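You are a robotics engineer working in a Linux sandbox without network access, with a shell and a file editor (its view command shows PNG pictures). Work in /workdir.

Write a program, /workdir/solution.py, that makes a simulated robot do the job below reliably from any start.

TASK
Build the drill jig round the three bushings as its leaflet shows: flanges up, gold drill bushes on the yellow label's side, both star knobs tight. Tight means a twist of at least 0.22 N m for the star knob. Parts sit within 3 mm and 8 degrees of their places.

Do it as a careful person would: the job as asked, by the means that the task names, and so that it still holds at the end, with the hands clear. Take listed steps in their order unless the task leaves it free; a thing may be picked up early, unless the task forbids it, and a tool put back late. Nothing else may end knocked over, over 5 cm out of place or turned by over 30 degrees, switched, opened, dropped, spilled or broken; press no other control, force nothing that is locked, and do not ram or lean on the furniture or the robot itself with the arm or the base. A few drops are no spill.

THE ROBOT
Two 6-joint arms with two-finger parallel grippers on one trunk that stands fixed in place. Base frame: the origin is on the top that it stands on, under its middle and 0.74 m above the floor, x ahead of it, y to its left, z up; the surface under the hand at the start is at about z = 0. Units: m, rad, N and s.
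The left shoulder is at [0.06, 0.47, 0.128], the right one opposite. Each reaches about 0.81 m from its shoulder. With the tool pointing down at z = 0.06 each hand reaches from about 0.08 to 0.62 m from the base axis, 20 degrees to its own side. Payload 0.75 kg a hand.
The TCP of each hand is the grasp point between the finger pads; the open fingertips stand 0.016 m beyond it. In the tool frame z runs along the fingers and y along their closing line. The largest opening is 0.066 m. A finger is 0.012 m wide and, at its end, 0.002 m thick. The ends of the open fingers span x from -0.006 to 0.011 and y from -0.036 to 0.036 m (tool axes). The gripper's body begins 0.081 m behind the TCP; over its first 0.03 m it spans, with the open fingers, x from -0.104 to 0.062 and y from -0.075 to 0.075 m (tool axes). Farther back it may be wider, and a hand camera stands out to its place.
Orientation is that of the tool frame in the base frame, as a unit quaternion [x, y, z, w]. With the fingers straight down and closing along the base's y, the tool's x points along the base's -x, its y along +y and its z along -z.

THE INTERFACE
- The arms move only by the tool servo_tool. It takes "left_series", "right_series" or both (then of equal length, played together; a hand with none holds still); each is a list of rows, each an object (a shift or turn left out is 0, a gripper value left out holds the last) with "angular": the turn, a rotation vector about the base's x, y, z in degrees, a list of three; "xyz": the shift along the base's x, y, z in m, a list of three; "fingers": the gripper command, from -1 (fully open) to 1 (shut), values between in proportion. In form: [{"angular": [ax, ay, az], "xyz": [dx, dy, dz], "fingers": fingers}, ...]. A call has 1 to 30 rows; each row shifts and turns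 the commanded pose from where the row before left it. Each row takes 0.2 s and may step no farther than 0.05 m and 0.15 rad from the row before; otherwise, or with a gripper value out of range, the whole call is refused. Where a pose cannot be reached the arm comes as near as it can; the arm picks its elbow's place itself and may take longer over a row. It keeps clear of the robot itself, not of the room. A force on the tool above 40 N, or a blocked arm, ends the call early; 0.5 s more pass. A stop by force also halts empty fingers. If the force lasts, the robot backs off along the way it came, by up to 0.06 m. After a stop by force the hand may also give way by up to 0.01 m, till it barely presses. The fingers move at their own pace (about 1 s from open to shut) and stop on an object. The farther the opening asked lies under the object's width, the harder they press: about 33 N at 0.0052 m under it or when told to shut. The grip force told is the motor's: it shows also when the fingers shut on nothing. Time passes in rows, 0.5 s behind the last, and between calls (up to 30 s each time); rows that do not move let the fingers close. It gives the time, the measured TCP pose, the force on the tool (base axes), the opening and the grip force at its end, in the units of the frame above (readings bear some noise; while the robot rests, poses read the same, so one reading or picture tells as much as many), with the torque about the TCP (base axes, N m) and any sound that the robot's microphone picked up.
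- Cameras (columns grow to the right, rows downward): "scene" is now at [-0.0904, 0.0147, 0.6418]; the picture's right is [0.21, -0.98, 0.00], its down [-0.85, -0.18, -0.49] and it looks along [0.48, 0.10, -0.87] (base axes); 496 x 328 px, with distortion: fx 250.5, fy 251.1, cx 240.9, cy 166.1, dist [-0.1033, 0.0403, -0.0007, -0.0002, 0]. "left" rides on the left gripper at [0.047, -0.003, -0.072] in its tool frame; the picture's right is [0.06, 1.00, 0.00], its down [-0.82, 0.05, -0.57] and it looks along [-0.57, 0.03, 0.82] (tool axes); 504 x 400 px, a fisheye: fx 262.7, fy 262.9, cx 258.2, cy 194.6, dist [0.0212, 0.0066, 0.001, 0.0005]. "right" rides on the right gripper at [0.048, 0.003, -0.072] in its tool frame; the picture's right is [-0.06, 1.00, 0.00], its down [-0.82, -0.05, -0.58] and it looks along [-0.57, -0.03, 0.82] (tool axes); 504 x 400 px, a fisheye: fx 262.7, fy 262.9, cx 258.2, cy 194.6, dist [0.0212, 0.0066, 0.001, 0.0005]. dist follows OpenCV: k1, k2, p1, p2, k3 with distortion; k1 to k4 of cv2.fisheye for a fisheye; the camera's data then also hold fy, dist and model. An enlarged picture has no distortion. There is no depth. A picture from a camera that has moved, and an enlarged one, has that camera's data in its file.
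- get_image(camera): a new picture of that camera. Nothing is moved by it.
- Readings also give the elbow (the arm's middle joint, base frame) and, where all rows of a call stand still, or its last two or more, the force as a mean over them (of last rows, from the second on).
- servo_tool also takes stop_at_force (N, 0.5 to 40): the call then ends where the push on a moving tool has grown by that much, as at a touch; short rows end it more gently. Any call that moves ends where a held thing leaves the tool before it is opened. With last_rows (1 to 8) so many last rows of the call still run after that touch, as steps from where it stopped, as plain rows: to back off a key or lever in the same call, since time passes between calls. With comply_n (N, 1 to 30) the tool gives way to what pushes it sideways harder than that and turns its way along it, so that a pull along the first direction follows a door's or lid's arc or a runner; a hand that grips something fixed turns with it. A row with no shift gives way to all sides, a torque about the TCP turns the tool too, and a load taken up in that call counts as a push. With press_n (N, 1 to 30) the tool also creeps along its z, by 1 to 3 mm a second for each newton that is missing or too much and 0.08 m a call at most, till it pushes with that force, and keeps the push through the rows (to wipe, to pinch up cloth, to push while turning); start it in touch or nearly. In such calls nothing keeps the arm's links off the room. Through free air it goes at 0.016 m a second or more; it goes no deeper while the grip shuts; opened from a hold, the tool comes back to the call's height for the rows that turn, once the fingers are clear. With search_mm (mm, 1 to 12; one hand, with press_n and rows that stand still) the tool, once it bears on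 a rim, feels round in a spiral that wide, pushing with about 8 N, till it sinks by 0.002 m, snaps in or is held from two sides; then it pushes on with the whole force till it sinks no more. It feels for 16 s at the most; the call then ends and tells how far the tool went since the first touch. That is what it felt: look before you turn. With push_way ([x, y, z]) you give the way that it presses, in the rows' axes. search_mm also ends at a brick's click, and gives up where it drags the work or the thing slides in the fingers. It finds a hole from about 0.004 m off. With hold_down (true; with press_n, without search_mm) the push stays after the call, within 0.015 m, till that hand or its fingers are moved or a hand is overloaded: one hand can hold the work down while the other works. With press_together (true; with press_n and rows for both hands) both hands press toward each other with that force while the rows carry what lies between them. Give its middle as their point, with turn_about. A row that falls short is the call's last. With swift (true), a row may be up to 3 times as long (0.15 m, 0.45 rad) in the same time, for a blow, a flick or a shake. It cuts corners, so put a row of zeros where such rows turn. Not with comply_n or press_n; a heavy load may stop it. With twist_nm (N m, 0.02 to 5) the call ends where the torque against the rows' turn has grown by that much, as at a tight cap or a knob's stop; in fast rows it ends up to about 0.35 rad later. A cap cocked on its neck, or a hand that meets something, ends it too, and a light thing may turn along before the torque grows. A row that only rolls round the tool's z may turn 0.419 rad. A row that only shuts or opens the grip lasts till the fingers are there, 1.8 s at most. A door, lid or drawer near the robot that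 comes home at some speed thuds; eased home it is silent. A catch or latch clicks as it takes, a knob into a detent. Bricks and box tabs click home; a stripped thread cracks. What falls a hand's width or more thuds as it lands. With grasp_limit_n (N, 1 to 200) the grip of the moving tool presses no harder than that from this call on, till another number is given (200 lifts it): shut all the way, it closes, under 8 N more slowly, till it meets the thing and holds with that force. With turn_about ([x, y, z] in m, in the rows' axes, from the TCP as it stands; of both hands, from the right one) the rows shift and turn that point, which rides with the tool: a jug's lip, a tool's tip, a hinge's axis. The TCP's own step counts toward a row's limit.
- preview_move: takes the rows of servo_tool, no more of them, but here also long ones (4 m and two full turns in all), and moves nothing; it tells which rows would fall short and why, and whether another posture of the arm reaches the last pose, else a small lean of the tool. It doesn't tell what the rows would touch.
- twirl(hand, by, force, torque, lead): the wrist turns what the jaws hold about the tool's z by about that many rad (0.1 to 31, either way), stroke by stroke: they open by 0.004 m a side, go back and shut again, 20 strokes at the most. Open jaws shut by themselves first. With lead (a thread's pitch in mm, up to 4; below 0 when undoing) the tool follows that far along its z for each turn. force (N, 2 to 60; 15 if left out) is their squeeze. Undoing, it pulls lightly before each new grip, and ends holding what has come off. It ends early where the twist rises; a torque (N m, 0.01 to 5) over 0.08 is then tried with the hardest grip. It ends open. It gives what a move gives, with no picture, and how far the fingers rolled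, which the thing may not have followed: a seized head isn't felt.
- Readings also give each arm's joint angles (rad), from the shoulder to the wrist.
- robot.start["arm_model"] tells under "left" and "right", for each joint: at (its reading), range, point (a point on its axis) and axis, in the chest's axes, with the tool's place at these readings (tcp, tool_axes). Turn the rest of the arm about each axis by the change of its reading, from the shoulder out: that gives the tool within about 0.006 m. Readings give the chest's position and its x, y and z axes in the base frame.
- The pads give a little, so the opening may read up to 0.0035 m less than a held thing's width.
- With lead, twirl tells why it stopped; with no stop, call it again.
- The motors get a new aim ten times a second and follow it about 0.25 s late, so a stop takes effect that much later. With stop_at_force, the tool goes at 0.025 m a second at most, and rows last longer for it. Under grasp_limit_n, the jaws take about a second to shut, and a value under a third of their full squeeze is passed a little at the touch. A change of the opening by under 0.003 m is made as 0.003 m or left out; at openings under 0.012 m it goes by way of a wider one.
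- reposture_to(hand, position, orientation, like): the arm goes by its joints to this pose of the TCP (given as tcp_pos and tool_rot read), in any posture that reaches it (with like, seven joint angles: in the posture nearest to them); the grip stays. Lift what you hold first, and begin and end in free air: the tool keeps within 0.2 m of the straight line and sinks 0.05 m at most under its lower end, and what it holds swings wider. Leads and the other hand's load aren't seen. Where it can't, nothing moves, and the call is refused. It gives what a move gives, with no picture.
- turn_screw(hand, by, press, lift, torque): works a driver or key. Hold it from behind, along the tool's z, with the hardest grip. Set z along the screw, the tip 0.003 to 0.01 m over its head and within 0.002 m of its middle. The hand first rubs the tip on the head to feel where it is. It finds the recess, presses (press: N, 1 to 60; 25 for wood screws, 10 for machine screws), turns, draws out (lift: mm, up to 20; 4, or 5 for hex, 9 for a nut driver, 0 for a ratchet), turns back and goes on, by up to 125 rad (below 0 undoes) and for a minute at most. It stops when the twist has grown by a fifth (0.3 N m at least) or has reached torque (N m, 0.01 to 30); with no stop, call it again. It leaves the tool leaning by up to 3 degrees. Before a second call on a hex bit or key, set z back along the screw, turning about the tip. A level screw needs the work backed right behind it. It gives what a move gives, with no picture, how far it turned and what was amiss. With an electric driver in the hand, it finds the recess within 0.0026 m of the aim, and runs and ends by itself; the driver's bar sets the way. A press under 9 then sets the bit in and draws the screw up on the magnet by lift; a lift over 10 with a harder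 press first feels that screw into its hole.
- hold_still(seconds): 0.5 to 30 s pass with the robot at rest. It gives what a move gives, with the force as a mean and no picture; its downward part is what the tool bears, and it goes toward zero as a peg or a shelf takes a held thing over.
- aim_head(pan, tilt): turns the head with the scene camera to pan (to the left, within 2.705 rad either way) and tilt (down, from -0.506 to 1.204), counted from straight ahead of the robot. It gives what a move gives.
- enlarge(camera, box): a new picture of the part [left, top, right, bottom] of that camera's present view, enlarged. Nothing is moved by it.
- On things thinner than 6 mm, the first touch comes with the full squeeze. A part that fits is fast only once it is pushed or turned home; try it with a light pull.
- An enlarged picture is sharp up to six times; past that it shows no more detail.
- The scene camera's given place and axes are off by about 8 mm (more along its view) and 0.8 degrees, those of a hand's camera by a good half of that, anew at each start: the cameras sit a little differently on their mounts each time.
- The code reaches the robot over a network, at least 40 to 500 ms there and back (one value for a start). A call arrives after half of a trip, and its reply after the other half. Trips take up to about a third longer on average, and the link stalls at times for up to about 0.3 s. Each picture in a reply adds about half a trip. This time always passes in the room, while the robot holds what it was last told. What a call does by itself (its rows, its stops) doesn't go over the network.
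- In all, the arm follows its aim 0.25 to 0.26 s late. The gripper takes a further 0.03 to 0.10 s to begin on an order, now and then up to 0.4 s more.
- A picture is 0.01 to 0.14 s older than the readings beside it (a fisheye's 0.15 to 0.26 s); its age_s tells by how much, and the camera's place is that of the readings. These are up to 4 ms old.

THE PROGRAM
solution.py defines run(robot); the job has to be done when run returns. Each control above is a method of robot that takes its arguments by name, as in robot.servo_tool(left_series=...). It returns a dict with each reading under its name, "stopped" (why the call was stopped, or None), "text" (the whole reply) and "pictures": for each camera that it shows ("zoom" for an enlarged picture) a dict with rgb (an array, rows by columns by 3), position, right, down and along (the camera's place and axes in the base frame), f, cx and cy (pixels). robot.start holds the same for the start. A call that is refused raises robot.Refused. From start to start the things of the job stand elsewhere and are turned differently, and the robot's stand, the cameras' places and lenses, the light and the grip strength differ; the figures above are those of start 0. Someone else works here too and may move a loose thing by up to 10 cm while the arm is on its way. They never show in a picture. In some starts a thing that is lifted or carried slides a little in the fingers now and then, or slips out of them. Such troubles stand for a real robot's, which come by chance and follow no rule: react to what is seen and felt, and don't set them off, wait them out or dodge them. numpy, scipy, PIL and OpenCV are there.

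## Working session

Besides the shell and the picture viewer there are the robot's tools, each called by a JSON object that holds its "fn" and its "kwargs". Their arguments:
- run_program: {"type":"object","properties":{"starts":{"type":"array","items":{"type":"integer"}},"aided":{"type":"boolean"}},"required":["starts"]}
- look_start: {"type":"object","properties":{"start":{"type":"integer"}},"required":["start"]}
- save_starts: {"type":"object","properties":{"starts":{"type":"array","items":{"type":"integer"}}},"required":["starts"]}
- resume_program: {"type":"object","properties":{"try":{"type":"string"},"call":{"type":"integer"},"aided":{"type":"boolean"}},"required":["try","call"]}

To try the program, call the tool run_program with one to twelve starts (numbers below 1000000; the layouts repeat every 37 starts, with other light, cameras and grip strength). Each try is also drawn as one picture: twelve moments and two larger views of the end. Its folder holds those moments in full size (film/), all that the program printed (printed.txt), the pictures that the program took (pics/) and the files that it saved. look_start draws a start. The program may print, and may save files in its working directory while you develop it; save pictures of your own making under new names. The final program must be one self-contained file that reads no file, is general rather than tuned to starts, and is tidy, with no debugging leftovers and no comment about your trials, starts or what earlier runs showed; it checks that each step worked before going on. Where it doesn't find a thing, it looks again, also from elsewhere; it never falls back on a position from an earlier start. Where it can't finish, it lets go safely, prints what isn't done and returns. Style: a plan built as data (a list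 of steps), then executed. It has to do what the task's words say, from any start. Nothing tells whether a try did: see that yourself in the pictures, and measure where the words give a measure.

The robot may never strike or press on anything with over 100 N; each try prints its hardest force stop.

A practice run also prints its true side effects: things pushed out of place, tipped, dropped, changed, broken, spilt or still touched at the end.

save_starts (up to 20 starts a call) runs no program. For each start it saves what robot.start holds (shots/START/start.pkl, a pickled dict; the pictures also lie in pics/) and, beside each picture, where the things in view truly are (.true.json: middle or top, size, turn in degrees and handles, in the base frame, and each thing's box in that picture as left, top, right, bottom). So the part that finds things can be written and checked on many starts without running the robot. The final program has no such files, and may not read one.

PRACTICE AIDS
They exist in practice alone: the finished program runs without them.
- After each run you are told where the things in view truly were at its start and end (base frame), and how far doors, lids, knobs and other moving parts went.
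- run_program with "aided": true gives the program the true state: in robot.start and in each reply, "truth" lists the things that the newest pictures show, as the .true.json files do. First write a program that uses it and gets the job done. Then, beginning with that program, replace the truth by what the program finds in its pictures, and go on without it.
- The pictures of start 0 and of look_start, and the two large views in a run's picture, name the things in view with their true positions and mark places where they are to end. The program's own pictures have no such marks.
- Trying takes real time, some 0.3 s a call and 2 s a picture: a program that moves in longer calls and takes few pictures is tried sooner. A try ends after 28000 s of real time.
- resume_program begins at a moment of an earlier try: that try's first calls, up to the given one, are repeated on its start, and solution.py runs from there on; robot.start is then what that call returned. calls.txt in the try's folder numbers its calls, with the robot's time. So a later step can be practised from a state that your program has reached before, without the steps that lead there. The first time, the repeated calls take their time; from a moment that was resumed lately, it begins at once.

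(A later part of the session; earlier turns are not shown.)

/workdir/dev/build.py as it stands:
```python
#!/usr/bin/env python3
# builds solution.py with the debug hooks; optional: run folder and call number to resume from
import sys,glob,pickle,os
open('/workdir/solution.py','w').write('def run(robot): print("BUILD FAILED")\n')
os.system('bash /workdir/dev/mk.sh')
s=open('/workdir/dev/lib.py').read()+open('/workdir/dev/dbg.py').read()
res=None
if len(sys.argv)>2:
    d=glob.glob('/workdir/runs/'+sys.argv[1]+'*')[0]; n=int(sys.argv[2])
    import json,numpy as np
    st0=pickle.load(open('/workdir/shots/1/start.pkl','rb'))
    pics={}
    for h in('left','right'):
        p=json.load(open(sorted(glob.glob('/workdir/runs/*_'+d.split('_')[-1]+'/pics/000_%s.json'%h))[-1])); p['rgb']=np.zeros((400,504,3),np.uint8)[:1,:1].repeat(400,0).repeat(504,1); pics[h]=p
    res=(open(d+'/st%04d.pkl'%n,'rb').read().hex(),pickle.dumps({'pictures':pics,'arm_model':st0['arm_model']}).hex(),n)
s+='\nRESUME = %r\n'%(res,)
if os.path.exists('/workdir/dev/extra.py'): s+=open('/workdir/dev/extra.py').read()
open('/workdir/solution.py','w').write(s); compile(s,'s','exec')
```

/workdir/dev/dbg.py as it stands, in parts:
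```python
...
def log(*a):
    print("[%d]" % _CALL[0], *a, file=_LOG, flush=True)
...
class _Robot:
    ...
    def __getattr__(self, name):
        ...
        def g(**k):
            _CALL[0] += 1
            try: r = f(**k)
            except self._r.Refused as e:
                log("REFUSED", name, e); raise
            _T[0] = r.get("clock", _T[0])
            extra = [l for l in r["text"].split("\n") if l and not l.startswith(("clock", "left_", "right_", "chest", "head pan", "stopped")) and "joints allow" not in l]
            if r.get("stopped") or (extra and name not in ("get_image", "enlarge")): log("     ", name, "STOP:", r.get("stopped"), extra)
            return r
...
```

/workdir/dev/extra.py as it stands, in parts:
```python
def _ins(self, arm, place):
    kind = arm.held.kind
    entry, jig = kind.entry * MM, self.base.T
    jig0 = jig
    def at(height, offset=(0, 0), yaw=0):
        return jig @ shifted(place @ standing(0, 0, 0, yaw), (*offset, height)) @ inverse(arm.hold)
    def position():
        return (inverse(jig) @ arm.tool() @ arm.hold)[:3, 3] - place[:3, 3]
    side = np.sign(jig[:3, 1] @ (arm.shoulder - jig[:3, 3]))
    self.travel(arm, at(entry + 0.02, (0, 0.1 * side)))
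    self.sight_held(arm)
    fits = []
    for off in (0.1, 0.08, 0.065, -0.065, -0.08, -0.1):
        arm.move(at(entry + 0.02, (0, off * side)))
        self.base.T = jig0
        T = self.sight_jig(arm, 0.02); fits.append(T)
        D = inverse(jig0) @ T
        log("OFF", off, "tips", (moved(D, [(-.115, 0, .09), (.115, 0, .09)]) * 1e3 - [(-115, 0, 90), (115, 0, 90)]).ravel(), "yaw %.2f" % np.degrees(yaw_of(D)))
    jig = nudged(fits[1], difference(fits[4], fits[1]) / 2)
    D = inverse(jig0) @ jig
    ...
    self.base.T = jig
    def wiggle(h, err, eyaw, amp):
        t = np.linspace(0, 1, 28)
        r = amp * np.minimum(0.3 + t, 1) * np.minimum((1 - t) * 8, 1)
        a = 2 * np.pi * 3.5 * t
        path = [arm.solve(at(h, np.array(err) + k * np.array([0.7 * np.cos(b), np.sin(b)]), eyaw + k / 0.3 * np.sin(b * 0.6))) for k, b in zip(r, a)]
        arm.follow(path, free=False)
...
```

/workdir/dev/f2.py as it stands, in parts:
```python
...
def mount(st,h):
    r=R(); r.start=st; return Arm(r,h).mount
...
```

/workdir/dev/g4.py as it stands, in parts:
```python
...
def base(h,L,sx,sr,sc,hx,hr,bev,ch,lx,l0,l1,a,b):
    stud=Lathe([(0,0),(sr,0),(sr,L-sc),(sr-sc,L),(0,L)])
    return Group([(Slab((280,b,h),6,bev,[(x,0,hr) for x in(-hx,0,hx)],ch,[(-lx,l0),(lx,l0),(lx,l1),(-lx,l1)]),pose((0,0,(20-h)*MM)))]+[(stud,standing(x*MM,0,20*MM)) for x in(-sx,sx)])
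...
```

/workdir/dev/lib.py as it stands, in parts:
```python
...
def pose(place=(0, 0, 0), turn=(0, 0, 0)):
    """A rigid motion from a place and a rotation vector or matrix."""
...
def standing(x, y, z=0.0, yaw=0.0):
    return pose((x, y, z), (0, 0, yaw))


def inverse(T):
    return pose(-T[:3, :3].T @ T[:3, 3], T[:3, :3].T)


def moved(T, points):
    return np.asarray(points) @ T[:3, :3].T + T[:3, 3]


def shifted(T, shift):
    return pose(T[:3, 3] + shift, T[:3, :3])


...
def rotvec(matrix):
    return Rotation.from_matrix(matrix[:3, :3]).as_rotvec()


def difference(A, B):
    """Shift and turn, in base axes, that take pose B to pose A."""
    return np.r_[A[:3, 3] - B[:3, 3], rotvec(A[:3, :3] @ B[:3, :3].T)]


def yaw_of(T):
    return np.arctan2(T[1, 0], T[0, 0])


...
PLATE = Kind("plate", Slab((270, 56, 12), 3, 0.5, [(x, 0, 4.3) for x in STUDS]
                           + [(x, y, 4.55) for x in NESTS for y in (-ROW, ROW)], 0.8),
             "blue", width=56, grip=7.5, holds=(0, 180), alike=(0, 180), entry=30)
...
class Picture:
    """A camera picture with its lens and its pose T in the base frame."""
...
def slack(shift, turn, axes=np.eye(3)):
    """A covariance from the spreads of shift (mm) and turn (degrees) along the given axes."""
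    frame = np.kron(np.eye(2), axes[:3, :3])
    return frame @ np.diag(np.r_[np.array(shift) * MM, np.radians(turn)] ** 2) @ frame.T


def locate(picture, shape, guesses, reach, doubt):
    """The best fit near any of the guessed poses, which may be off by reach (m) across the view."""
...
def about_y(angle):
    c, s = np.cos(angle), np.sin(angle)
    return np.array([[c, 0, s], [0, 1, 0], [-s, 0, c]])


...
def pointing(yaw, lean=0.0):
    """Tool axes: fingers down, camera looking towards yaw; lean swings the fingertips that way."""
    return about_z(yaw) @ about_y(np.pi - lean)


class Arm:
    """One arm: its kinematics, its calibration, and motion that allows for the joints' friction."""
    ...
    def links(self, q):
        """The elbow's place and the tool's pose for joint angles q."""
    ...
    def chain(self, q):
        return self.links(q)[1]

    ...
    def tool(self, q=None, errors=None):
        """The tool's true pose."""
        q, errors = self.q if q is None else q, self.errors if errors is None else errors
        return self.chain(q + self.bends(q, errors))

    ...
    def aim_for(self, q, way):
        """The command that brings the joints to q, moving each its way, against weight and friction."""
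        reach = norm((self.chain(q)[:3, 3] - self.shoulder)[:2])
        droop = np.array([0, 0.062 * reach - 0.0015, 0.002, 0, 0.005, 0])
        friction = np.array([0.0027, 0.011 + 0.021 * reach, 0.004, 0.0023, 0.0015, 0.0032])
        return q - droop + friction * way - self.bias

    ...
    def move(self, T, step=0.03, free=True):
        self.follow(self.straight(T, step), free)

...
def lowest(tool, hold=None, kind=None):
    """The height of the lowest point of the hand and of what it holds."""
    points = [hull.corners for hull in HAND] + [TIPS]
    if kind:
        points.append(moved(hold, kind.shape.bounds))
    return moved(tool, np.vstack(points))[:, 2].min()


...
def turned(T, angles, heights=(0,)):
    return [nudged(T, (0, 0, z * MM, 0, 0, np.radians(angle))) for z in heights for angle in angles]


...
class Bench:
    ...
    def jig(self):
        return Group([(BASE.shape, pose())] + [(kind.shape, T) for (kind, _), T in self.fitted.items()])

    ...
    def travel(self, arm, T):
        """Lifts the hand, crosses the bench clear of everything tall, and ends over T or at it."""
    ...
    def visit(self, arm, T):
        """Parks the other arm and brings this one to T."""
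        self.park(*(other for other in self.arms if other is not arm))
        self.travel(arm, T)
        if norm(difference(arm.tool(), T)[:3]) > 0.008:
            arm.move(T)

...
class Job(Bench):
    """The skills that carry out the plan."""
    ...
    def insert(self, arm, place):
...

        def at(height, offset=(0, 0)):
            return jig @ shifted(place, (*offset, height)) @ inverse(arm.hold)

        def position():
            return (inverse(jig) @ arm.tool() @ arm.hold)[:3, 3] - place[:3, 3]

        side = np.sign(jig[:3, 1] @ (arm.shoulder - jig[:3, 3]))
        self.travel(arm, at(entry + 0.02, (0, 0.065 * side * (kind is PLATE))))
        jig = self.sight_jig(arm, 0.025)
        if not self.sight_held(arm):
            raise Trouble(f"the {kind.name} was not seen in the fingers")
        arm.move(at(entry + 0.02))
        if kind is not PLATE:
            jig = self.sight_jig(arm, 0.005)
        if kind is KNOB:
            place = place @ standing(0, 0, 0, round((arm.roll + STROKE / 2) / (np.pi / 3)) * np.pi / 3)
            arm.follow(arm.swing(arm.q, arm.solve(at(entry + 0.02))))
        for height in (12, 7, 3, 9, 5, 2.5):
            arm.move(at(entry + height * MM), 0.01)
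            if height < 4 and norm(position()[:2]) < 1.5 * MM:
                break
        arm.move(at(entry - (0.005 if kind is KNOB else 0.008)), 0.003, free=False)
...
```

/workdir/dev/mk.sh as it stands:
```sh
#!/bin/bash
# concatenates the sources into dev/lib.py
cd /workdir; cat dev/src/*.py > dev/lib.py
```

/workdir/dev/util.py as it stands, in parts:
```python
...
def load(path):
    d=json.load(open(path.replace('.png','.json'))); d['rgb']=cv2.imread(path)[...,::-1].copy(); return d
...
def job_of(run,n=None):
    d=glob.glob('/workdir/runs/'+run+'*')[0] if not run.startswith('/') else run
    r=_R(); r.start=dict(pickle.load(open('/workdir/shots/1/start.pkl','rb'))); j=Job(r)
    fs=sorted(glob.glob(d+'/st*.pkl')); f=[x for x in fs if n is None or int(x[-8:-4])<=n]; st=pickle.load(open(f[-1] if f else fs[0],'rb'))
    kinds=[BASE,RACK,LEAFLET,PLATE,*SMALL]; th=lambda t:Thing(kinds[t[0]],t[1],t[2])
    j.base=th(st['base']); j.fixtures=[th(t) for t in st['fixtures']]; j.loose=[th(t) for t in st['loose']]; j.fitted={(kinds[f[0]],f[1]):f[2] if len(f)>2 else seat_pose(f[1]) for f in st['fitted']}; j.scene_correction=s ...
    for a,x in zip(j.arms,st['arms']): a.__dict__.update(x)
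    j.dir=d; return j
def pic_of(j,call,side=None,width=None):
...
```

```bash
cd /workdir/runs; grep -E "OFF|TROUBLE|hold|PICK|move z 12[0-9]" 022_start5/log.txt | cut -c1-130; sed -n 264,272p 022_start5/calls.txt | cut -c1-200; python3 /workdir/mont.py 2>&1 | head -3; cat /workdir/mont.py
```

```text
[245] PICK t=0 right plate at [247. -63.   6.] pitch 0 lean 0.00 yaw -90 -> [340. -23.  60.] cost 0.47 open 66
[255]    hold [3.15 0.22 8.45] axis [-0.03  0.19]
[256]       move z 126.0 err [-0.51  2.34  2.77] [0.25 0.11 0.09] F [ 1.  0. -2.]
[257] OFF 0.1 tips [-0.29 -0.67 -2.   -0.32  2.4  -1.2 ] yaw 0.76
[258]       move z 126.0 err [ 1.   -0.7  -1.53] [-0.07 -0.16 -0.25] F [-4. -7. -7.]
[259] OFF 0.08 tips [ 0.41  0.64  0.3   0.4  -1.18  0.04] yaw -0.45
[260]       move z 126.0 err [-0.97  0.55 -0.05] [-0.07 -0.19 -0.31] F [-4. -7. -7.]
[261] OFF 0.065 tips [ 0.31  0.64  0.38  0.3  -0.98  0.34] yaw -0.40
[262]       move z 126.0 err [ 1.19  0.04 -0.16] [0.26 0.03 0.25] F [-0. -1. -3.]
[263] OFF -0.065 tips [ 0.61  0.19 -0.05  0.61 -0.63 -0.09] yaw -0.21
[263] TROUBLE a pose lies out of reach
[266] TROUBLE the right arm was stopped in row 9 (right hand): the force on the tool passed its limit at 40 N (the readings are fr
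[270] TROUBLE the right arm was stopped in row 12 (right hand): the force on the tool passed its limit at 40 N (the readings are f
[275]    hold [-1.51 -0.12  9.54] axis [-2.63  0.65]
[294] PICK t=529 right plate at [250. -62.   6.] pitch 0 lean 0.00 yaw -89 -> [339. -24.  60.] cost 0.92 open 66
[304]    hold [3.54 0.26 9.6 ] axis [-0.13  0.15]
[305]       move z 127.1 err [-1.68  0.28  2.99] [0.07 0.2  0.21] F [-0.  1. -1.]
[306] OFF 0.1 tips [-0.7   0.38 -1.65 -0.71  1.76 -0.28] yaw 0.34
[307]       move z 127.1 err [ 0.06 -0.42  1.15] [ 0.09 -0.12 -0.32] F [-3. -6. -6.]
[308] OFF 0.08 tips [-0.55  0.87 -0.27 -0.56  2.1  -0.91] yaw 0.31
[309]       move z 127.1 err [0.59 0.08 0.04] [ 0.   -0.1  -0.33] F [-5. -8. -6.]
[310] OFF 0.065 tips [-0.66  0.63  0.34 -0.66  1.83 -0.29] yaw 0.30
[311]       move z 127.1 err [2.29 0.13 0.32] [ 0.07 -0.17  0.07] F [ -8. -10.  -7.]
[312] OFF -0.065 tips [-0.12  0.3   0.25 -0.12 -0.2   0.24] yaw -0.12
[312] TROUBLE a pose lies out of reach
[315] TROUBLE the right arm was stopped in row 9 (right hand): the force on the tool passed its limit at 40 N (the readings are fr
[320]    hold [3.54 0.2  8.93] axis [ 5.4  -0.56]
[339] PICK t=601 right plate at [251. -62.   6.] pitch 0 lean 0.00 yaw -89 -> [339. -24.  60.] cost 1.28 open 66
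[349]    hold [ 2.6   0.21 11.23] axis [-0.52  0.24]
[350]       move z 128.8 err [-0.44  0.91  1.92] [-0.04  0.08 -0.22] F [ 0.  2. -1.]
[351] OFF 0.1 tips [ 0.12 -0.21 -0.97  0.11  1.29 -0.66] yaw 0.38
[352]       move z 128.8 err [-0.07 -1.1  -0.3 ] [ 0.01 -0.21 -0.18] F [-4. -9. -6.]
[353] OFF 0.08 tips [-0.15 -0.17 -0.   -0.16  1.23 -0.45] yaw 0.35
[354]       move z 128.8 err [-0.46  0.11 -0.93] [ 0.   -0.18 -0.24] F [ -5. -10.  -6.]
[355] OFF 0.065 tips [-0.07  0.63  0.43 -0.08  1.83 -0.31] yaw 0.30
[356]       move z 128.8 err [ 0.14  1.58 -1.43] [0.22 0.02 0.33] F [ -8. -10.  -8.]
[357] OFF -0.065 tips [-0.27 -0.47 -0.16 -0.27  0.31  0.02] yaw 0.19
[357] TROUBLE a pose lies out of reach
[360] TROUBLE the right arm was stopped in row 11 (right hand): the force on the tool passed its limit at 40 N (the readings are f
[365]    hold [1.3  0.17 6.42] axis [ 5.93 -0.82]
[384] PICK t=677 right plate at [253. -62.   6.] pitch 0 lean 0.00 yaw -88 -> [339. -23.  60.] cost 1.71 open 66
[394]    hold [4.02 0.3  9.49] axis [-0.33 -0.07]
[395]       move z 127.0 err [-1.13  0.2   2.12] [-0.01  0.03  0.25] F [ 1.  1. -2.]
[396] OFF 0.1 tips [-0.21  0.9  -0.57 -0.21  1.21  0.01] yaw 0.08
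[397]       move z 127.0 err [-0.64  0.71 -1.34] [-0.04  0.03  0.26] F [-4. -7. -6.]
[398] OFF 0.08 tips [-0.33  0.73  0.22 -0.33  0.92  0.23] yaw 0.05
[399]       move z 127.0 err [ 1.13 -0.19 -0.61] [ 0.04  0.01 -0.14] F [-5. -8. -6.]
[400] OFF 0.065 tips [-0.39  0.69  0.35 -0.39  1.27 -0.04] yaw 0.14
[401]       move z 127.0 err [ 0.99  0.32 -0.29] [ 0.07  0.15 -0.12] F [ -8. -10.  -7.]
[402] OFF -0.065 tips [ 0.27 -0.18 -0.25  0.26  1.73  0.21] yaw 0.48
[402] TROUBLE a pose lies out of reach
[406]    hold [3.81 0.24 9.54] axis [-0.39  0.07]
[425] PICK t=745 right plate at [256. -62.   6.] pitch 0 lean 0.00 yaw -89 -> [340. -24.  60.] cost 2.32 open 66
[431] TROUBLE the fingers met something at the plate
[445] PICK t=780 right plate at [256. -62.   6.] pitch 0 lean 0.00 yaw -89 -> [340. -24.  60.] cost 2.30 open 66
[457]    hold [ 3.59 -0.07  9.68] axis [-0.05  0.31]
[458]       move z 127.2 err [0.22 1.5  2.09] [-0.06  0.09 -0.29] F [ 0.  2. -2.]
[459] OFF 0.1 tips [-0.34  1.01 -0.84 -0.34 -0.39 -0.24] yaw -0.35
[460]       move z 127.2 err [ 0.93 -0.23 -1.63] [-0.07 -0.18 -0.39] F [-4. -8. -7.]
[461] OFF 0.08 tips [-0.58  1.22 -0.13 -0.59 -0.57  0.22] yaw -0.45
[462]       move z 127.2 err [-0.05  1.62 -0.07] [ 0.02 -0.18  0.08] F [-4. -9. -7.]
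[463] OFF 0.065 tips [-0.32  1.12  0.28 -0.32 -0.35 -0.11] yaw -0.37
[464]       move z 127.2 err [ 1.18 -1.05 -0.11] [ 0.03  0.21 -0.15] F [-3. -5. -5.]
[465] OFF -0.065 tips [-0.04  0.58 -0.07 -0.04 -0.73  0.29] yaw -0.33
[465] TROUBLE a pose lies out of reach
[469]    hold [4.18 0.25 8.81] axis [-0.33  0.25]
[488] PICK t=851 right plate at [257. -62.   6.] pitch 0 lean 0.00 yaw -89 -> [339. -24.  60.] cost 2.67 open 66
[494] TROUBLE the fingers met something at the plate
[508] PICK t=889 right plate at [257. -62.   6.] pitch 0 lean 0.00 yaw -89 -> [339. -24.  60.] cost 2.61 open 66
[520]    hold [ 2.53 -0.21  9.09] axis [0.29 0.28]
[521]       move z 126.6 err [-0.56  0.7   1.72] [ 0.09 -0.11  0.23] F [ 0.  0. -3.]
[522] OFF 0.1 tips [-0.6   0.65 -0.46 -0.6   0.55  0.17] yaw -0.02
[523]       move z 126.6 err [ 0.41 -0.09  0.09] [ 0.13 -0.13 -0.21] F [-4. -8. -7.]
[524] OFF 0.08 tips [-0.61  0.87 -0.1  -0.61  0.7   0.02] yaw -0.04
[525]       move z 126.6 err [ 0.24 -0.64 -0.39] [-0.03 -0.07 -0.21] F [-4. -7. -8.]
[526] OFF 0.065 tips [-0.75  0.81  0.35 -0.75  0.55  0.22] yaw -0.07
[527]       move z 126.6 err [-0.73 -0.03 -1.56] [0.12 0.06 0.11] F [ -8. -11.  -8.]
[528] OFF -0.065 tips [-0.49  0.53 -0.17 -0.49 -0.12 -0.01] yaw -0.16
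[528] TROUBLE a pose lies out of reach
[532]    hold [3.13 0.19 8.05] axis [-0.08 -0.11]
[551] TROUBLE no plate can be reached
[562] PICK t=975 right plate at [257. -62.   6.] pitch 0 lean 0.00 yaw -89 -> [339. -23.  60.] cost 3.25 open 65
[568] TROUBLE the fingers met something at the plate
264 493.8 s servo_tool
265 494.7 s servo_tool
266 497.2 s servo_tool
267 498.1 s servo_tool
268 499.0 s servo_tool
269 500.0 s reposture_to
270 503.0 s servo_tool
271 503.9 s servo_tool
272 504.8 s servo_tool
Traceback (most recent call last):
  File "/workdir/mont.py", line 14, in <module>
    mont(sys.argv[3:],int(sys.argv[1]),scale=float(sys.argv[2]))
import sys
from PIL import Image, ImageDraw
def mont(fs, cols=3, out='m.png', scale=1.0, label=True):
    ims=[Image.open(f).convert('RGB') for f in fs]
    if scale!=1: ims=[m.resize((int(m.width*scale),int(m.height*scale)),Image.LANCZOS) for m in ims]
    w=max(m.width for m in ims); h=max(m.height for m in ims)
    W=Image.new('RGB',(w*cols,h*((len(ims)+cols-1)//cols)))
    d=ImageDraw.Draw(W)
    for i,m in enumerate(ims):
        W.paste(m,(w*(i%cols),h*(i//cols)))
        if label: d.text((w*(i%cols)+3,h*(i//cols)+2),fs[i].split('/')[-1],fill=(255,0,255))
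    W.save(out)
if __name__=='__main__':
    mont(sys.argv[3:],int(sys.argv[1]),scale=float(sys.argv[2]))
```

```bash
cd /workdir/dev; cat > t1.py <<'EOF'
from util import *
j=job_of('022_start5',245); p=pic_of(j,263); a=p.arm
print(a.q, a.tool()[:3,3])
pl=[t for t in j.loose if t.kind is PLATE][0]
a.held=pl; a.hold=inverse(a.tool())@shifted(j.base.T@standing(0,0,0.11,np.pi),a.tool()[:3,3]*[1,1,0]-j.base.T[:3,3])
def follow(path,free=True):
    for q in path: print(q, a.tool(q)[:3,3]*1e3, lowest(a.tool(q),a.hold,PLATE)*1e3, a.chain(a.aim_for(q,0))[:3,3]*1e3)
a.follow=follow
j.travel(a,pl.T@inverse(a.hold))
print(a.limits, a.upper, a.fore, a.hand)
EOF
python3 t1.py; ls /workdir/runs/022_start5/film
```

```text
[ 0.9019  0.9144  0.4504  0.0353  1.7853 -0.7101] [ 0.4075 -0.0202  0.1254]
[ 0.9019  0.9388  0.3791  0.0353  1.8322 -0.7099] [407.5113 -20.2196 132.3541] 115.40247541016285 [406.3975 -21.3891 151.2276]
[ 0.9019  0.9586  0.3281  0.0354  1.8633 -0.7097] [407.5113 -20.2196 135.8291] 118.87744802659219 [406.3274 -21.5684 154.6876]
[ 0.9019  0.9679  0.3056  0.0354  1.8765 -0.7096] [407.5113 -20.2196 136.9874] 120.03577235310632 [406.3048 -21.6384 155.8394]
[ 0.9046  0.9599  0.3196  0.0354  1.8706 -0.7069] [405.9763 -19.62   137.5525] 120.6008684954228 [404.7614 -21.0307 156.3727]
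[ 0.913   0.9361  0.3609  0.0354  1.8531 -0.699 ] [401.2721 -17.9584 139.1559] 122.20451633993069 [400.0338 -19.3433 157.8704]
[ 0.9265  0.8978  0.4275  0.0353  1.8249 -0.6862] [393.3816 -15.7968 141.5355] 124.58444053057723 [392.1083 -17.1334 160.0419]
[ 0.9444  0.8469  0.5159  0.0353  1.7874 -0.6691] [382.337  -13.9229 144.296 ] 127.34524617584673 [381.0225 -15.182  162.4558]
[ 0.9658  0.7859  0.6219  0.0352  1.7426 -0.6487] [368.356  -13.2044 146.9707] 130.0203601401153 [366.9995 -14.3499 164.6155]
[ 0.9898  0.7179  0.74    0.0351  1.6925 -0.626 ] [351.9289 -14.3923 149.1033] 132.15315484661235 [350.5337 -15.384  166.0544]
[ 1.0149  0.6464  0.8643  0.035   1.6399 -0.602 ] [333.8427 -17.9314 150.3351] 133.38515182485793 [332.4135 -18.7308 166.4334]
[ 1.0401  0.5748  0.9886  0.0349  1.5873 -0.5781] [315.1277 -23.8256 150.4827] 133.53266221917497 [313.6685 -24.4034 165.6188]
[ 1.064   0.5068  1.1067  0.0349  1.5372 -0.5553] [296.94   -31.596  149.5817] 132.63140458634754 [295.4528 -31.9392 163.7193]
[ 1.0855  0.4459  1.2126  0.0348  1.4924 -0.5349] [280.4184 -40.3475 147.8848] 130.93418008744518 [278.9038 -40.4635 161.0711]
[ 1.1034  0.3949  1.3011  0.0347  1.4549 -0.5179] [266.5588 -48.9265 145.8096] 128.85862927730128 [265.018  -48.8435 158.1708]
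[ 1.1168  0.3566  1.3677  0.0347  1.4267 -0.5051] [256.1365 -56.1305 143.8474] 126.89605138255128 [254.573  -55.8938 155.5743]
[ 1.1252  0.3328  1.409   0.0346  1.4092 -0.4971] [249.6827 -60.9213 142.4544] 125.50285226036063 [248.1037 -60.5879 153.7834]
[ 1.128   0.3248  1.423   0.0346  1.4033 -0.4944] [247.4992 -62.6002 141.9517] 125.00000193401075 [245.9146 -62.2339 153.1453]
[[-3.0543  3.0543]
 [-1.8151  1.2217]
 [ 0.0349  3.1067]
 [-3.0543  3.0543]
 [-1.8326  2.1991]
 [-3.0543  3.0543]] [ 0.0596 -0.      0.3001] 0.3000387974912578 0.19971642396157605
00_0s.png
01_45s.png
02_77s.png
03_155s.png
04_222s.png
05_312s.png
06_395s.png
07_529s.png
08_677s.png
09_851s.png
10_936s.png
11_1009s.png
```

```bash
cd /workdir/runs/022_start5; python3 /workdir/mont.py 2 1.4 o0257.jpg o0259.jpg o0261.jpg o0263.jpg; mv m.png /workdir/m.png
```

```text
(no output)
```

View /workdir/m.png

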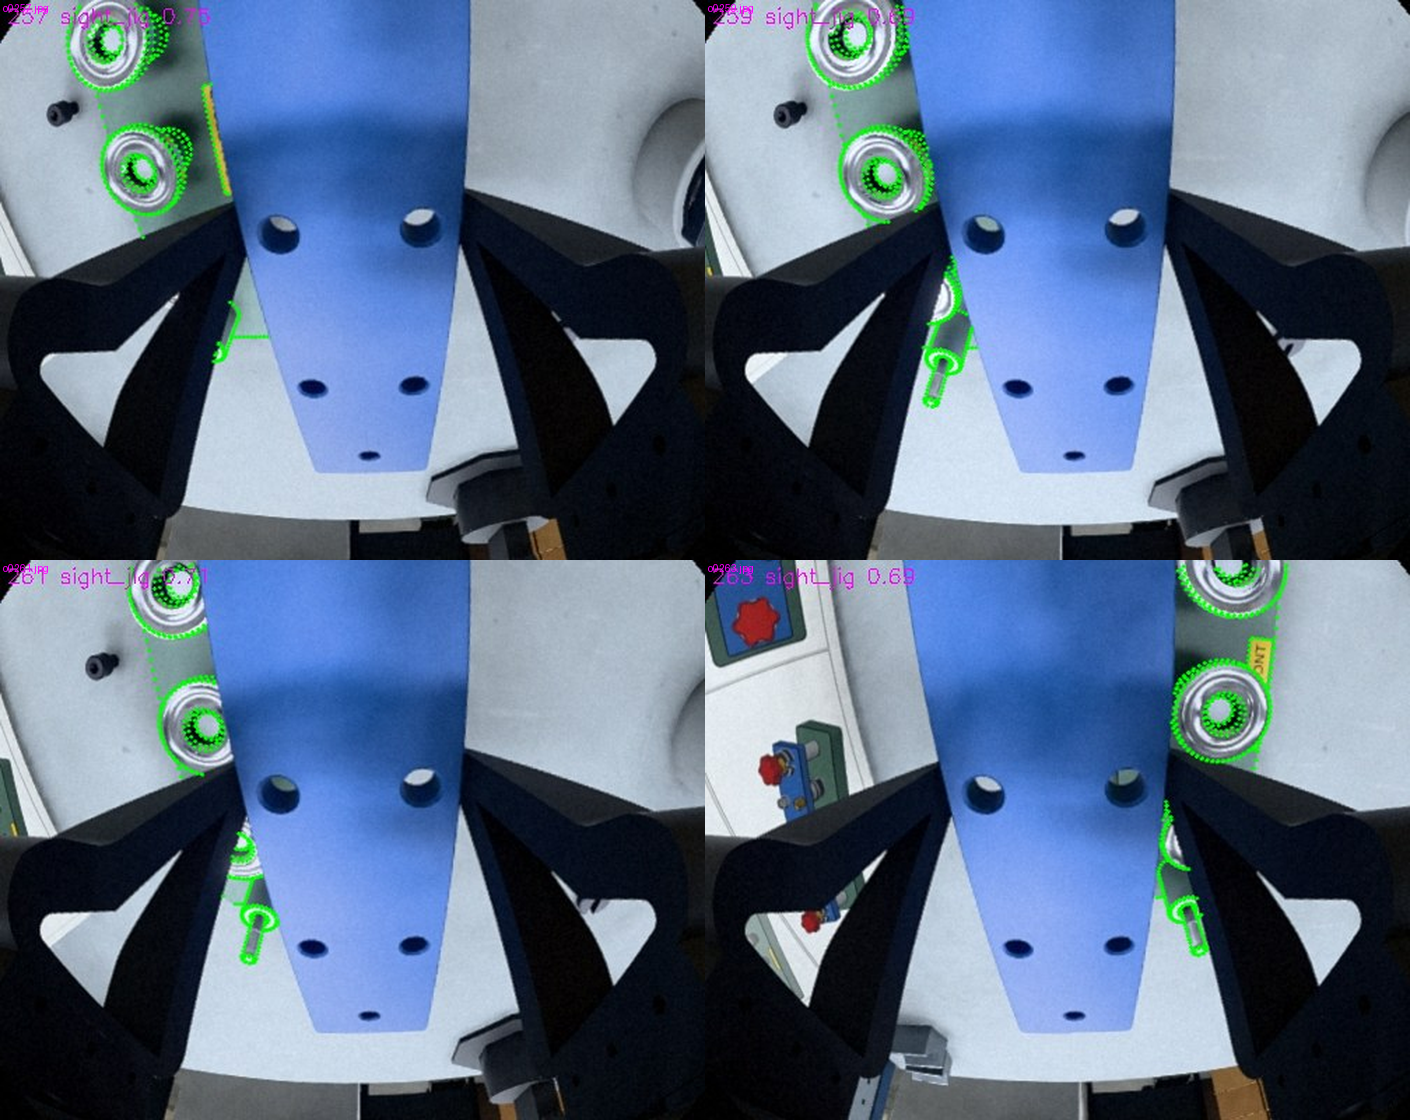

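```bash
cd /workdir/dev; cat > t1.py <<'EOF'
from util import *
import re
j=job_of('022_start5',245); jig0=j.base.T.copy()
L=open(j.dir+'/log.txt').read()
a=j.arms[1]
for c,off in re.findall(r'\[(\d+)\] OFF (\S+)',L):
    p=pic_of(j,int(c),width=55.9)
    hold=inverse(p.tool)@shifted(jig0@standing(0,0,0.11,np.pi),p.tool[:3,3]*[1,1,0]-jig0[:3,3])
    hold=pose((0.0035,0,0.0165),about_y(np.pi)); hold=hold if abs((p.tool@hold)[2,2]-1)<.1 else None
    f=locate(p,PLATE.shape,[p.tool@hold],0.005,slack((2,.5,2),(1,2,2),p.tool))
    p.blockers.append((PLATE.shape,f.T))
    g=locate(p,j.jig(),turned(jig0,np.linspace(-1.8,1.8,5)),0.02,slack((3,3,2),(.4,.4,1)))
    D=inverse(jig0)@g.T; H=inverse(p.tool)@f.T
    C=np.linalg.inv(g.information+np.linalg.inv(slack((3,3,2),(.4,.4,1))))
    print(c,off,(moved(D,[(-.115,0,.09),(.115,0,.09)])*1e3-[(-115,0,90),(115,0,90)]).ravel().round(1),'yaw %.2f'%np.degrees(yaw_of(D)),'sd %.2f'%np.degrees(C[5,5]**.5),'hold',(H[:3,3]*1e3).round(1),np.degrees(rotvec(H@pose(turn=about_y(np.pi)))).round(2), a.q.round(3)[[0,3,5]])
EOF
python3 t1.py
```

```text
257 0.1 [-0.3 -0.7 -2.  -0.3  2.4 -1.2] yaw 0.77 sd 0.18 hold [ 3.5  0.1 15.4] [ 0.06  0.21 -0.02] [ 1.178  0.036 -0.434]
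259 0.08 [ 0.4  0.6  0.3  0.4 -1.2  0. ] yaw -0.45 sd 0.12 hold [ 3.1  0.2 15.9] [0.05 0.03 0.01] [ 1.139  0.029 -0.465]
261 0.065 [-0.2  0.8 -0.3 -0.2  1.4 -0.3] yaw 0.16 sd 0.12 hold [ 3.3  0.2 15.8] [ 0.06  0.07 -0.01] [ 1.116  0.029 -0.488]
263 -0.065 [ 0.6  0.2 -0.   0.6 -0.6 -0.1] yaw -0.18 sd 0.10 hold [ 3.1 -0.1 16. ] [ 0.14  0.03 -0.01] [ 0.902  0.035 -0.71 ]
306 0.1 [-0.1  0.3 -1.7 -0.1  1.  -0.3] yaw 0.16 sd 0.16 hold [ 3.5  0.2 17.2] [0.29 0.13 0.12] [ 1.18   0.036 -0.429]
308 0.08 [ 0.1  0.8 -0.3  0.1  1.3 -1. ] yaw 0.13 sd 0.12 hold [ 3.6  0.2 17.1] [0.21 0.16 0.08] [ 1.14   0.032 -0.459]
310 0.065 [-0.1  0.6  0.3 -0.1  1.  -0.3] yaw 0.11 sd 0.11 hold [ 3.8  0.2 16.8] [ 0.03  0.24 -0.02] [ 1.112  0.032 -0.487]
312 -0.065 [ 0.5  0.2  0.3  0.5 -0.9  0.3] yaw -0.29 sd 0.10 hold [ 3.4 -0.2 17.2] [0.21 0.15 0.06] [ 0.902  0.031 -0.703]
351 0.1 [ 0.6 -0.  -1.   0.6  0.1 -0.6] yaw 0.03 sd 0.13 hold [ 2.9  0.  18. ] [0.1  0.8  0.19] [ 1.177  0.038 -0.429]
353 0.08 [ 0.3  0.  -0.   0.3  0.2 -0.6] yaw 0.04 sd 0.11 hold [ 2.6  0.2 18.7] [0.13 0.55 0.22] [ 1.139  0.034 -0.467]
355 0.065 [ 0.4  0.8  0.4  0.4  0.6 -0.2] yaw -0.07 sd 0.11 hold [ 3.1  0.1 18.4] [0.29 0.58 0.23] [ 1.111  0.035 -0.493]
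357 -0.065 [ 0.2 -0.4 -0.2  0.2 -0.8  0.1] yaw -0.10 sd 0.11 hold [ 2.3 -0.2 18.9] [0.3  0.55 0.23] [ 0.902  0.042 -0.71 ]
396 0.1 [ 0.1  0.3 -0.6  0.1  0.1 -0. ] yaw -0.05 sd 0.12 hold [ 3.9  0.3 17.1] [-0.04  0.33 -0.08] [ 1.183  0.03  -0.427]
398 0.08 [-0.   0.2  0.2 -0.  -0.2  0.2] yaw -0.08 sd 0.11 hold [ 4.   0.3 17. ] [ 0.05  0.36 -0.1 ] [ 1.145  0.03  -0.464]
400 0.065 [-0.1  0.1  0.3 -0.1  0.2 -0.1] yaw 0.02 sd 0.11 hold [ 4.3  0.2 16.7] [-0.1   0.39 -0.08] [ 1.113  0.031 -0.489]
402 -0.065 [ 0.5 -0.7 -0.3  0.5  0.6  0.2] yaw 0.33 sd 0.10 hold [ 3.8 -0.1 17.1] [ 0.09  0.39 -0.03] [ 0.904  0.035 -0.7  ]
459 0.1 [ 0.4  0.2 -0.8  0.4 -0.  -0.1] yaw -0.04 sd 0.12 hold [ 4.2  0.3 16.5] [ 0.15  0.26 -0.03] [ 1.177  0.036 -0.432]
461 0.08 [ 0.2  0.3 -0.1  0.1 -0.   0.1] yaw -0.08 sd 0.11 hold [ 4.2  0.2 16.3] [ 0.21  0.31 -0.04] [ 1.139  0.032 -0.468]
463 0.065 [ 0.4  0.2  0.3  0.4  0.1 -0.1] yaw -0.03 sd 0.12 hold [ 4.8  0.2 16.2] [ 0.12  0.25 -0.  ] [ 1.114  0.033 -0.501]
465 -0.065 [ 0.7 -0.2 -0.1  0.7 -0.4  0.1] yaw -0.05 sd 0.10 hold [ 4.1 -0.1 16.5] [ 0.19  0.29 -0.01] [ 0.9    0.037 -0.709]
522 0.1 [ 0.2  0.1 -0.5  0.2  0.2  0.1] yaw 0.02 sd 0.12 hold [ 3.   0.3 15.9] [-0.12 -0.06  0.35] [ 1.18   0.031 -0.438]
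524 0.08 [ 0.2  0.4 -0.1  0.2  0.3 -0.1] yaw -0.02 sd 0.11 hold [ 3.1  0.2 15.7] [-0.07 -0.03  0.32] [ 1.14   0.03  -0.471]
526 0.065 [0.1 0.3 0.3 0.1 0.  0.3] yaw -0.08 sd 0.11 hold [ 3.2  0.2 15.6] [-0.05  0.01  0.36] [ 1.112  0.03  -0.498]
528 -0.065 [ 0.3  0.  -0.2  0.3 -0.6 -0. ] yaw -0.15 sd 0.10 hold [ 3.1 -0.  15.7] [-0.13  0.02  0.28] [ 0.905  0.032 -0.71 ]
```

```bash
cd /workdir/dev; python3 - <<'EOF'
s=open('extra.py').read()
a=s.index("    fits = []"); b=s.index("    def wiggle")
s=s[:a]+"    arm.move(at(entry + 0.02))\n    jig = jig0 @ pose((0.0002, 0, 0))\n"+s[b:]
s=s.replace("0.1 * side","0.065 * side")
open('extra.py','w').write(s)
s=open('dbg.py').read()
s=s.replace('''("clock", "left_", "right_", "chest", "head pan", "stopped")''','''("clock", "left_", "right_", "chest", "head pan", "stopped", "stops so far")''')
open('dbg.py','w').write(s)
EOF
cat >> extra.py <<'EOF'
def _rec(self, step): raise KeyboardInterrupt
Job.recover = _rec
EOF
python3 build.py 021_start5 245
```

```text
(no output)
```

{"fn": "resume_program", "kwargs": {"try": "021_start5", "call": 245}}

```text
start 5: the program ran to its end; ended at 584 s after 89 calls; force stops 0; side effects: dj plate is still touched; picture: runs/023_start5/film.png
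truly, at the start (base frame, m): jig base middle [0.335, -0.02, 0.045], turned -90.0 degrees; locating spigot middle [0.078, -0.12, 0.022], turned 74.0 degrees; undrilled bushing middle [0.457, 0.036, 0.013], turned 101.0 degrees; gold drill bush middle [0.285, -0.448, 0.011], turned 26.0 degrees; black drill bush middle [0.421, -0.353, 0.011], turned -19.0 degrees; locating spigot middle [0.441, -0.1, 0.022], turned -43.0 degrees; undrilled bushing middle [0.206, 0.387, 0.013], turned -57.0 degrees; gold drill bush middle [0.46, -0.314, 0.011], turned 105.0 degrees; black drill bush middle [0.422, -0.263, 0.011], turned 42.0 degrees; locating spigot middle [0.056, -0.291, 0.022], turned 53.0 degrees; undrilled bushing middle [0.186, 0.166, 0.013], turned -12.0 degrees; gold drill bush middle [0.175, -0.113, 0.011], turned -161.0 degrees; black drill bush middle [0.415, -0.056, 0.011], turned -176.0 degrees; bush plate middle [0.245, -0.061, 0.006], turned -90.0 degrees; spacer pillar middle [0.088, 0.267, 0.018], turned 151.0 degrees; slotted washer middle [0.074, 0.158, 0.005], turned 175.0 degrees
truly, at the end (base frame, m): jig base middle [0.335, -0.02, 0.045], turned -90.0 degrees; locating spigot middle [0.335, -0.082, 0.032], turned 89.0 degrees; undrilled bushing middle [0.335, -0.081, 0.047], turned 101.0 degrees; gold drill bush middle [0.285, -0.448, 0.011], turned 26.0 degrees; black drill bush middle [0.421, -0.353, 0.011], turned -19.0 degrees; locating spigot middle [0.335, -0.02, 0.032], turned -33.0 degrees; undrilled bushing middle [0.335, -0.02, 0.047], turned -123.0 degrees; gold drill bush middle [0.46, -0.314, 0.011], turned 105.0 degrees; black drill bush middle [0.422, -0.263, 0.011], turned 42.0 degrees; locating spigot middle [0.335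, 0.042, 0.032], turned -79.0 degrees; undrilled bushing middle [0.336, 0.042, 0.047], turned -12.0 degrees; gold drill bush middle [0.175, -0.113, 0.011], turned -161.0 degrees; black drill bush middle [0.415, -0.056, 0.011], turned -176.0 degrees; bush plate middle [0.335, -0.021, 0.102], turned -90.0 degrees; spacer pillar middle [0.335, 0.095, 0.042], turned -163.0 degrees; slotted washer middle [0.074, 0.158, 0.005], turned 175.0 degrees
EXC KeyboardInterrupt()
fitted 8 tight 0 real 146 s
```

```bash
cd /workdir/runs; grep -vE "move z|see |spread" 023_start5/log.txt | cut -c1-130 | head -120
```

```text
[245] STATE
[245] PICK t=0 right plate at [247. -63.   6.] pitch 0 lean 0.00 yaw -90 -> [340. -23.  60.] cost 0.47 open 66
[255]    hold [2.9  0.2  7.99] axis [0.05 0.11]
[256] TRIAL 0 0 0.0
[258]    hold [2.89 0.13 7.82] axis [-0.03  0.27]
[260]    hover at [-0.05 -1.02 89.8 ] tilt [0.17 0.02] yaw -180.0 F [-3. -3. -4.]
[261]    lowered at [-0.39 -0.15 87.61] tilt [ 0.25 -0.04] yaw 179.9 F [-1. -1.  2.]
[262]    hold [2.9  0.12 7.79] axis [0.03 0.31]
[262]    lowered at [-0.33  0.84 87.34] tilt [ 0.35 -0.03] yaw 179.8 F [-1. -1.  2.]
[264]    hold [2.99 0.12 7.81] axis [2.03 0.28]
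[264]    deeper at [-0.03  0.75 80.7 ] tilt [ 2.43 -0.05] yaw 179.9 F [-0.  1. -2.]
[265] TRIAL 0 1.5 0.0
[267]    hold [2.99 0.13 7.77] axis [2.01 0.17]
[269]    hover at [ 0.44  1.17 93.27] tilt [-0.   -0.02] yaw -180.0 F [ 1.  1. -3.]
[270]    lowered at [-0.44 -0.48 86.63] tilt [ 0.07 -0.07] yaw 180.0 F [-0. -1.  2.]
[271]    hold [3.06 0.1  7.79] axis [2.79 0.26]
[271]    lowered at [-0.37  0.97 86.07] tilt [ 0.93 -0.14] yaw 179.9 F [-0. -1.  2.]
[273]    hold [3.17 0.1  7.71] axis [3.05 0.02]
[273]    deeper at [ 0.49  0.85 78.17] tilt [0.26 0.16] yaw 180.0 F [-3. -6. -5.]
[274] TRIAL 0 -1.5 0.0
[276]    hold [3.1  0.1  7.79] axis [ 3.  -0.1]
[278]    hover at [ 0.2  -1.12 96.78] tilt [ 0.05 -0.25] yaw 179.8 F [-0. -1. -3.]
[279]    lowered at [-0.41 -0.47 86.51] tilt [ 0.31 -0.13] yaw 179.9 F [-2. -4. -2.]
[280]    hold [3.1  0.12 7.79] axis [3.5 0.2]
[280]    lowered at [-0.26  0.58 83.88] tilt [ 0.67 -0.28] yaw 179.8 F [-2. -4. -2.]
[282]    hold [3.21 0.12 7.74] axis [3.52 0.23]
[282]    deeper at [-0.28  0.02 80.39] tilt [ 0.25 -0.09] yaw 179.9 F [-0. -0. -2.]
[283] TRIAL 1.5 0 0.0
[285]    hold [3.07 0.1  7.83] axis [3.55 0.12]
[287]    hover at [ 2.   0.6 93. ] tilt [-0.3   0.08] yaw -179.7 F [ 7. 10. -4.]
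[288]    lowered at [ 0.6  -0.87 89.13] tilt [ 0.35 -0.28] yaw 180.0 F [ 8. 13.  0.]
[289]    hold [3.07 0.11 7.83] axis [2.67 0.02]
[289]    lowered at [ 0.93  0.35 89.32] tilt [-0.5  -0.17] yaw -180.0 F [ 8. 13.  0.]
[290]    wiggled at [ 0.4  -1.05 84.83] tilt [0.17 0.14] yaw 179.9 F [ 3.  5. -6.]
[291]    hold [2.6  0.29 8.53] axis [1.82 0.13]
[291]    wiggled at [ 0.31 -0.05 84.09] tilt [-0.62  0.04] yaw 179.8 F [ 3.  5. -6.]
[293]    hold [2.98 0.12 7.84] axis [ 1.46 -0.07]
[293]    deeper at [ 0.4  -0.07 80.33] tilt [0.   0.24] yaw -179.9 F [ 7. 15. -4.]
[294] TRIAL -1.5 0 0.0
[296]    hold [2.94 0.13 7.85] axis [ 1.44 -0.15]
[298]    hover at [-1.94 -0.01 96.18] tilt [ 0.2  -0.24] yaw 179.6 F [ 1. -1. -2.]
[299]    lowered at [-2.64  0.12 90.98] tilt [ 0.45 -0.35] yaw 179.6 F [ 2.  2. 14.]
[300]    hold [3.83 0.14 7.76] axis [0.59 0.11]
[300]    lowered at [-1.71  1.55 91.06] tilt [-0.34 -0.63] yaw 179.6 F [ 2.  2. 14.]
[301]    wiggled at [-3.84 -1.26 91.13] tilt [ 0.65 -0.41] yaw -180.0 F [-1.  0. -7.]
[302]    hold [4.   0.15 7.73] axis [-0.43  0.29]
[302]    wiggled at [-3.56  0.16 91.06] tilt [-0.32 -0.59] yaw 180.0 F [-1.  0. -7.]
[304]    hold [2.85 0.07 7.93] axis [-1.56  0.12]
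[304]    deeper at [-3.97  0.97 90.66] tilt [-0.5  -0.68] yaw 179.9 F [ 4.  8. -1.]
[305] TRIAL 0 1.2 0.6
[307]    hold [2.91 0.08 7.88] axis [-1.72  0.07]
[309]    hover at [ 0.98  1.26 92.08] tilt [-0.14  0.14] yaw -179.5 F [ 6. 10. -4.]
[310]    lowered at [ 0.41  0.99 83.83] tilt [ 0.19 -0.2 ] yaw -179.1 F [ 2.  2. -1.]
[311]    hold [3.53 0.15 7.88] axis [-5.85  0.15]
[311]    lowered at [ 1.6   2.33 83.78] tilt [-3.87 -0.38] yaw -179.0 F [ 2.  2. -1.]
[313]    hold [3.97 0.15 7.83] axis [-10.39   0.24]
[313]    deeper at [ 1.66  2.44 82.01] tilt [-4.62 -0.51] yaw -179.1 F [ 5.  6. -2.]
[314] TRIAL 0 3 0.0
[316]    hold [2.9  0.11 8.13] axis [-10.91  -0.02]
[318]    hover at [ 0.89  3.35 94.28] tilt [0.36 0.1 ] yaw 179.8 F [ 0.  2. -3.]
[319]    lowered at [-0.33  4.81 90.67] tilt [ 0.73 -0.46] yaw 179.9 F [ 0. -1.  8.]
[320]    hold [2.78 0.15 8.22] axis [-12.08   0.22]
[320]    lowered at [-0.21  6.07 90.42] tilt [-0.38 -0.74] yaw 179.9 F [ 0. -1.  8.]
[321]    wiggled at [ 0.49  0.33 87.94] tilt [0.41 0.25] yaw 179.4 F [ 0.  2. -6.]
[322]    hold [2.86 0.14 8.21] axis [-11.18   0.03]
[322]    wiggled at [ 0.48  1.67 87.74] tilt [1.39 0.42] yaw 179.4 F [ 0.  2. -6.]
[324]    hold [2.69 0.13 8.25] axis [-8.8   0.11]
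[324]    deeper at [ 0.26  2.19 83.35] tilt [ 3.12 -0.03] yaw 179.1 F [-7. -9. -1.]
[325] TRIAL 2.5 -1 -0.6
[327]    hold [2.83 0.13 8.2 ] axis [-8.69 -0.09]
[329]    hover at [ 2.78 -1.02 93.83] tilt [ 0.16 -0.09] yaw 179.6 F [ 1.  1. -2.]
[330]    lowered at [ 0.33 -0.8  86.05] tilt [0.16 0.01] yaw 179.8 F [ 1. -0. -2.]
[331]    hold [3.1  0.14 8.17] axis [-8.89 -0.06]
[331]    lowered at [ 0.97  0.12 85.33] tilt [-0.05  0.06] yaw 179.8 F [ 1. -0. -2.]
[333]    hold [3.16 0.13 8.12] axis [-8.89 -0.05]
[333]    deeper at [ 1.01  0.14 82.57] tilt [ 0.04 -0.09] yaw 179.8 F [ 4.  7. -3.]
[334] Traceback (most recent call last):
  File "solution.py", line 1942, in run
    _run(r)
    ~~~~^^^
  File "solution.py", line 1835, in run
    job.carry_out()
    ~~~~~~~~~~~~~^^
  File "solution.py", line 1826, in carry_out
    getattr(self, step.skill)(step)
    ~~~~~~~~~~~~~~~~~~~~~~~~~^^^^^^
  File "solution.py", line 1868, in g
    r = f(self, *a, **k)
  File "solution.py", line 1721, in fit
    if self.insert(move.arm, seat_pose(seat) @ inverse(move.goal) @ move.end):
       ~~~~~~~~~~~^^^^^^^^^^^^^^^^^^^^^^^^^^^^^^^^^^^^^^^^^^^^^^^^^^^^^^^^^^^
  File "solution.py", line 1990, in _ins
    raise KeyboardInterrupt
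KeyboardInterrupt

[334] END fitted 8 real 146 s
```

```bash
cd /workdir/dev; cat > t1.py <<'EOF'
from util import *
class R: pass
for s in (0,1,5,13):
    r=R(); r.start=pickle.load(open(f'/workdir/shots/{s}/start.pkl','rb'))
    for side in('left','right'):
        a=Arm(r,side); T=pose(r.start[side+'_tcp_pos'],Rotation.from_quat(r.start[side+'_tool_rot']).as_matrix())
        print(s,side,(a.told_mount[:3,3]*1e3).round(2),np.degrees(rotvec(a.told_mount)).round(2),(difference(a.chain(a.q),T)*1e3).round(2), (a.links(a.q)[0]-r.start[side+'_elbow']).round(4)*1e3)
print({k:v for k,v in r.start['pictures']['right'].items() if k!='rgb'}); print(r.start['right_tcp_pos'],r.start['right_tool_rot'],r.start['right_joint angles'])
j=job_of('021_start5',245); print(j.arms[1].told_mount[:3,3]*1e3, j.arms[1].mount[:3,3]*1e3)
EOF
python3 t1.py; cat /workdir/runs/023_start5/pics/$(ls /workdir/runs/023_start5/pics | grep json | tail -1)
```

```text
0 left [ 47.65  -2.99 -72.45] [-28.15 -26.4   83.61] [-0.02 -0.05  0.04  0.66  1.34 -0.39] [ 0.4  0.2 -0.4]
0 right [ 48.55   2.33 -71.  ] [-26.92 -28.54  90.23] [-0.05 -0.06 -0.01  0.19 -0.84  0.26] [ 0.  -0.1 -0. ]
1 left [ 47.54  -2.19 -72.63] [-28.08 -26.41  83.57] [ 0.02 -0.03  0.05  0.58  1.23 -0.01] [ 0.   0.2 -0.1]
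1 right [ 48.43   3.15 -70.95] [-26.85 -28.51  90.2 ] [ 0.02 -0.02  0.04 -0.07  1.17  0.96] [ 0.3 -0.2 -0.3]
5 left [ 47.28  -3.08 -72.59] [-28.03 -26.39  83.6 ] [ 0.01  0.02  0.02 -0.9   1.4  -0.39] [-0.2 -0.3  0.1]
5 right [ 46.88   3.28 -71.28] [-26.87 -28.46  90.26] [0.04 0.   0.07 0.01 1.74 0.29] [-0.2 -0.1 -0.4]
13 left [ 47.44  -2.64 -72.55] [-28.15 -26.47  83.61] [-0.01  0.04  0.01  0.36 -0.33 -0.23] [0.1 0.3 0.2]
13 right [ 48.63   3.06 -71.42] [-26.89 -28.64  90.24] [ 0.05 -0.02  0.01  0.03  0.09  1.29] [-0.2 -0.4 -0.2]
{'position': array([ 0.2594, -0.1731,  0.3485]), 'right': array([ 0.0595,  0.9982, -0.0071]), 'down': array([ 0.8205, -0.0448,  0.5698]), 'along': array([ 0.5685, -0.0397, -0.8217]), 'f': 262.7, 'cx': 258.2, 'cy': 194.6, 'fy': 262.9, 'dist': array([0.0212, 0.0066, 0.001 , 0.0005]), 'model': 'fisheye', 'age_s': 0.228}
[0.3074, -0.1765, 0.2767] [0.0, 1.0, -0.003, -0.004] [0.869, 0.106, 0.0, 1.274, 0.002, 1.77, 0.867]
[ 46.881    3.2761 -71.2849] [ 46.2162   6.1045 -75.2776]
{"position": [0.338, -0.0816, 0.161], "right": [-0.9993, 0.026, 0.0297], "down": [0.0394, 0.7134, 0.6996], "along": [-0.003, 0.7003, -0.7139], "f": 262.7, "cx": 258.2, "cy": 194.6, "fy": 262.9, "dist": [0.0212, 0.0066, 0.001, 0.0005], "model": "fisheye", "age_s": 0.241}
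```

```bash
cd /workdir/dev; cp extra.py extra_plate.py; cat > extra.py <<'EOF'

def _fit(self, step):
    for arm in self.arms:
        T0 = pose((0.25, np.sign(arm.shoulder[1]) * 0.25, 0.2), pointing(0))
        self.visit(arm, T0)
        log("told_mount", arm.told_mount[:3, 3] * 1e3, np.degrees(rotvec(arm.told_mount)))
        for k, d in enumerate(((0, 0, 0, 0), (.03, 0, 0, 0), (0, .03, 0, 1), (0, 0, -.03, -1), (-.04, -.04, 0, 0))):
            arm.move(pose(T0[:3, 3] + d[:3], pointing(d[3])))
            def rd(r): return pose(r[arm.side + "_tcp_pos"], Rotation.from_quat(r[arm.side + "_tool_rot"]).as_matrix())
            A = rd(arm.reply); Q = arm.chain(arm.q)
            r = self.robot.get_image(camera=arm.side); P = Picture(r["pictures"][arm.side]).told
            if k == 0: log(list(r.keys()), list(arm.reply.keys()), list(arm.reply["pictures"].keys()))
            B = rd(self.robot.hold_still(seconds=0.5))
            r = self.robot.enlarge(camera=arm.side, box=[100, 100, 300, 300]); P2 = Picture(r["pictures"]["zoom"]).told
            log((inverse(A) @ P)[:3, 3] * 1e3, (inverse(Q) @ P)[:3, 3] * 1e3, (inverse(B) @ P)[:3, 3] * 1e3, (inverse(B) @ P2)[:3, 3] * 1e3, np.degrees(rotvec(inverse(B) @ P)), "B-A", (B - A)[:3, 3] * 1e3)
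    raise KeyboardInterrupt
Job.fit = _fit
EOF
python3 build.py 021_start5 245
```

```text
(no output)
```

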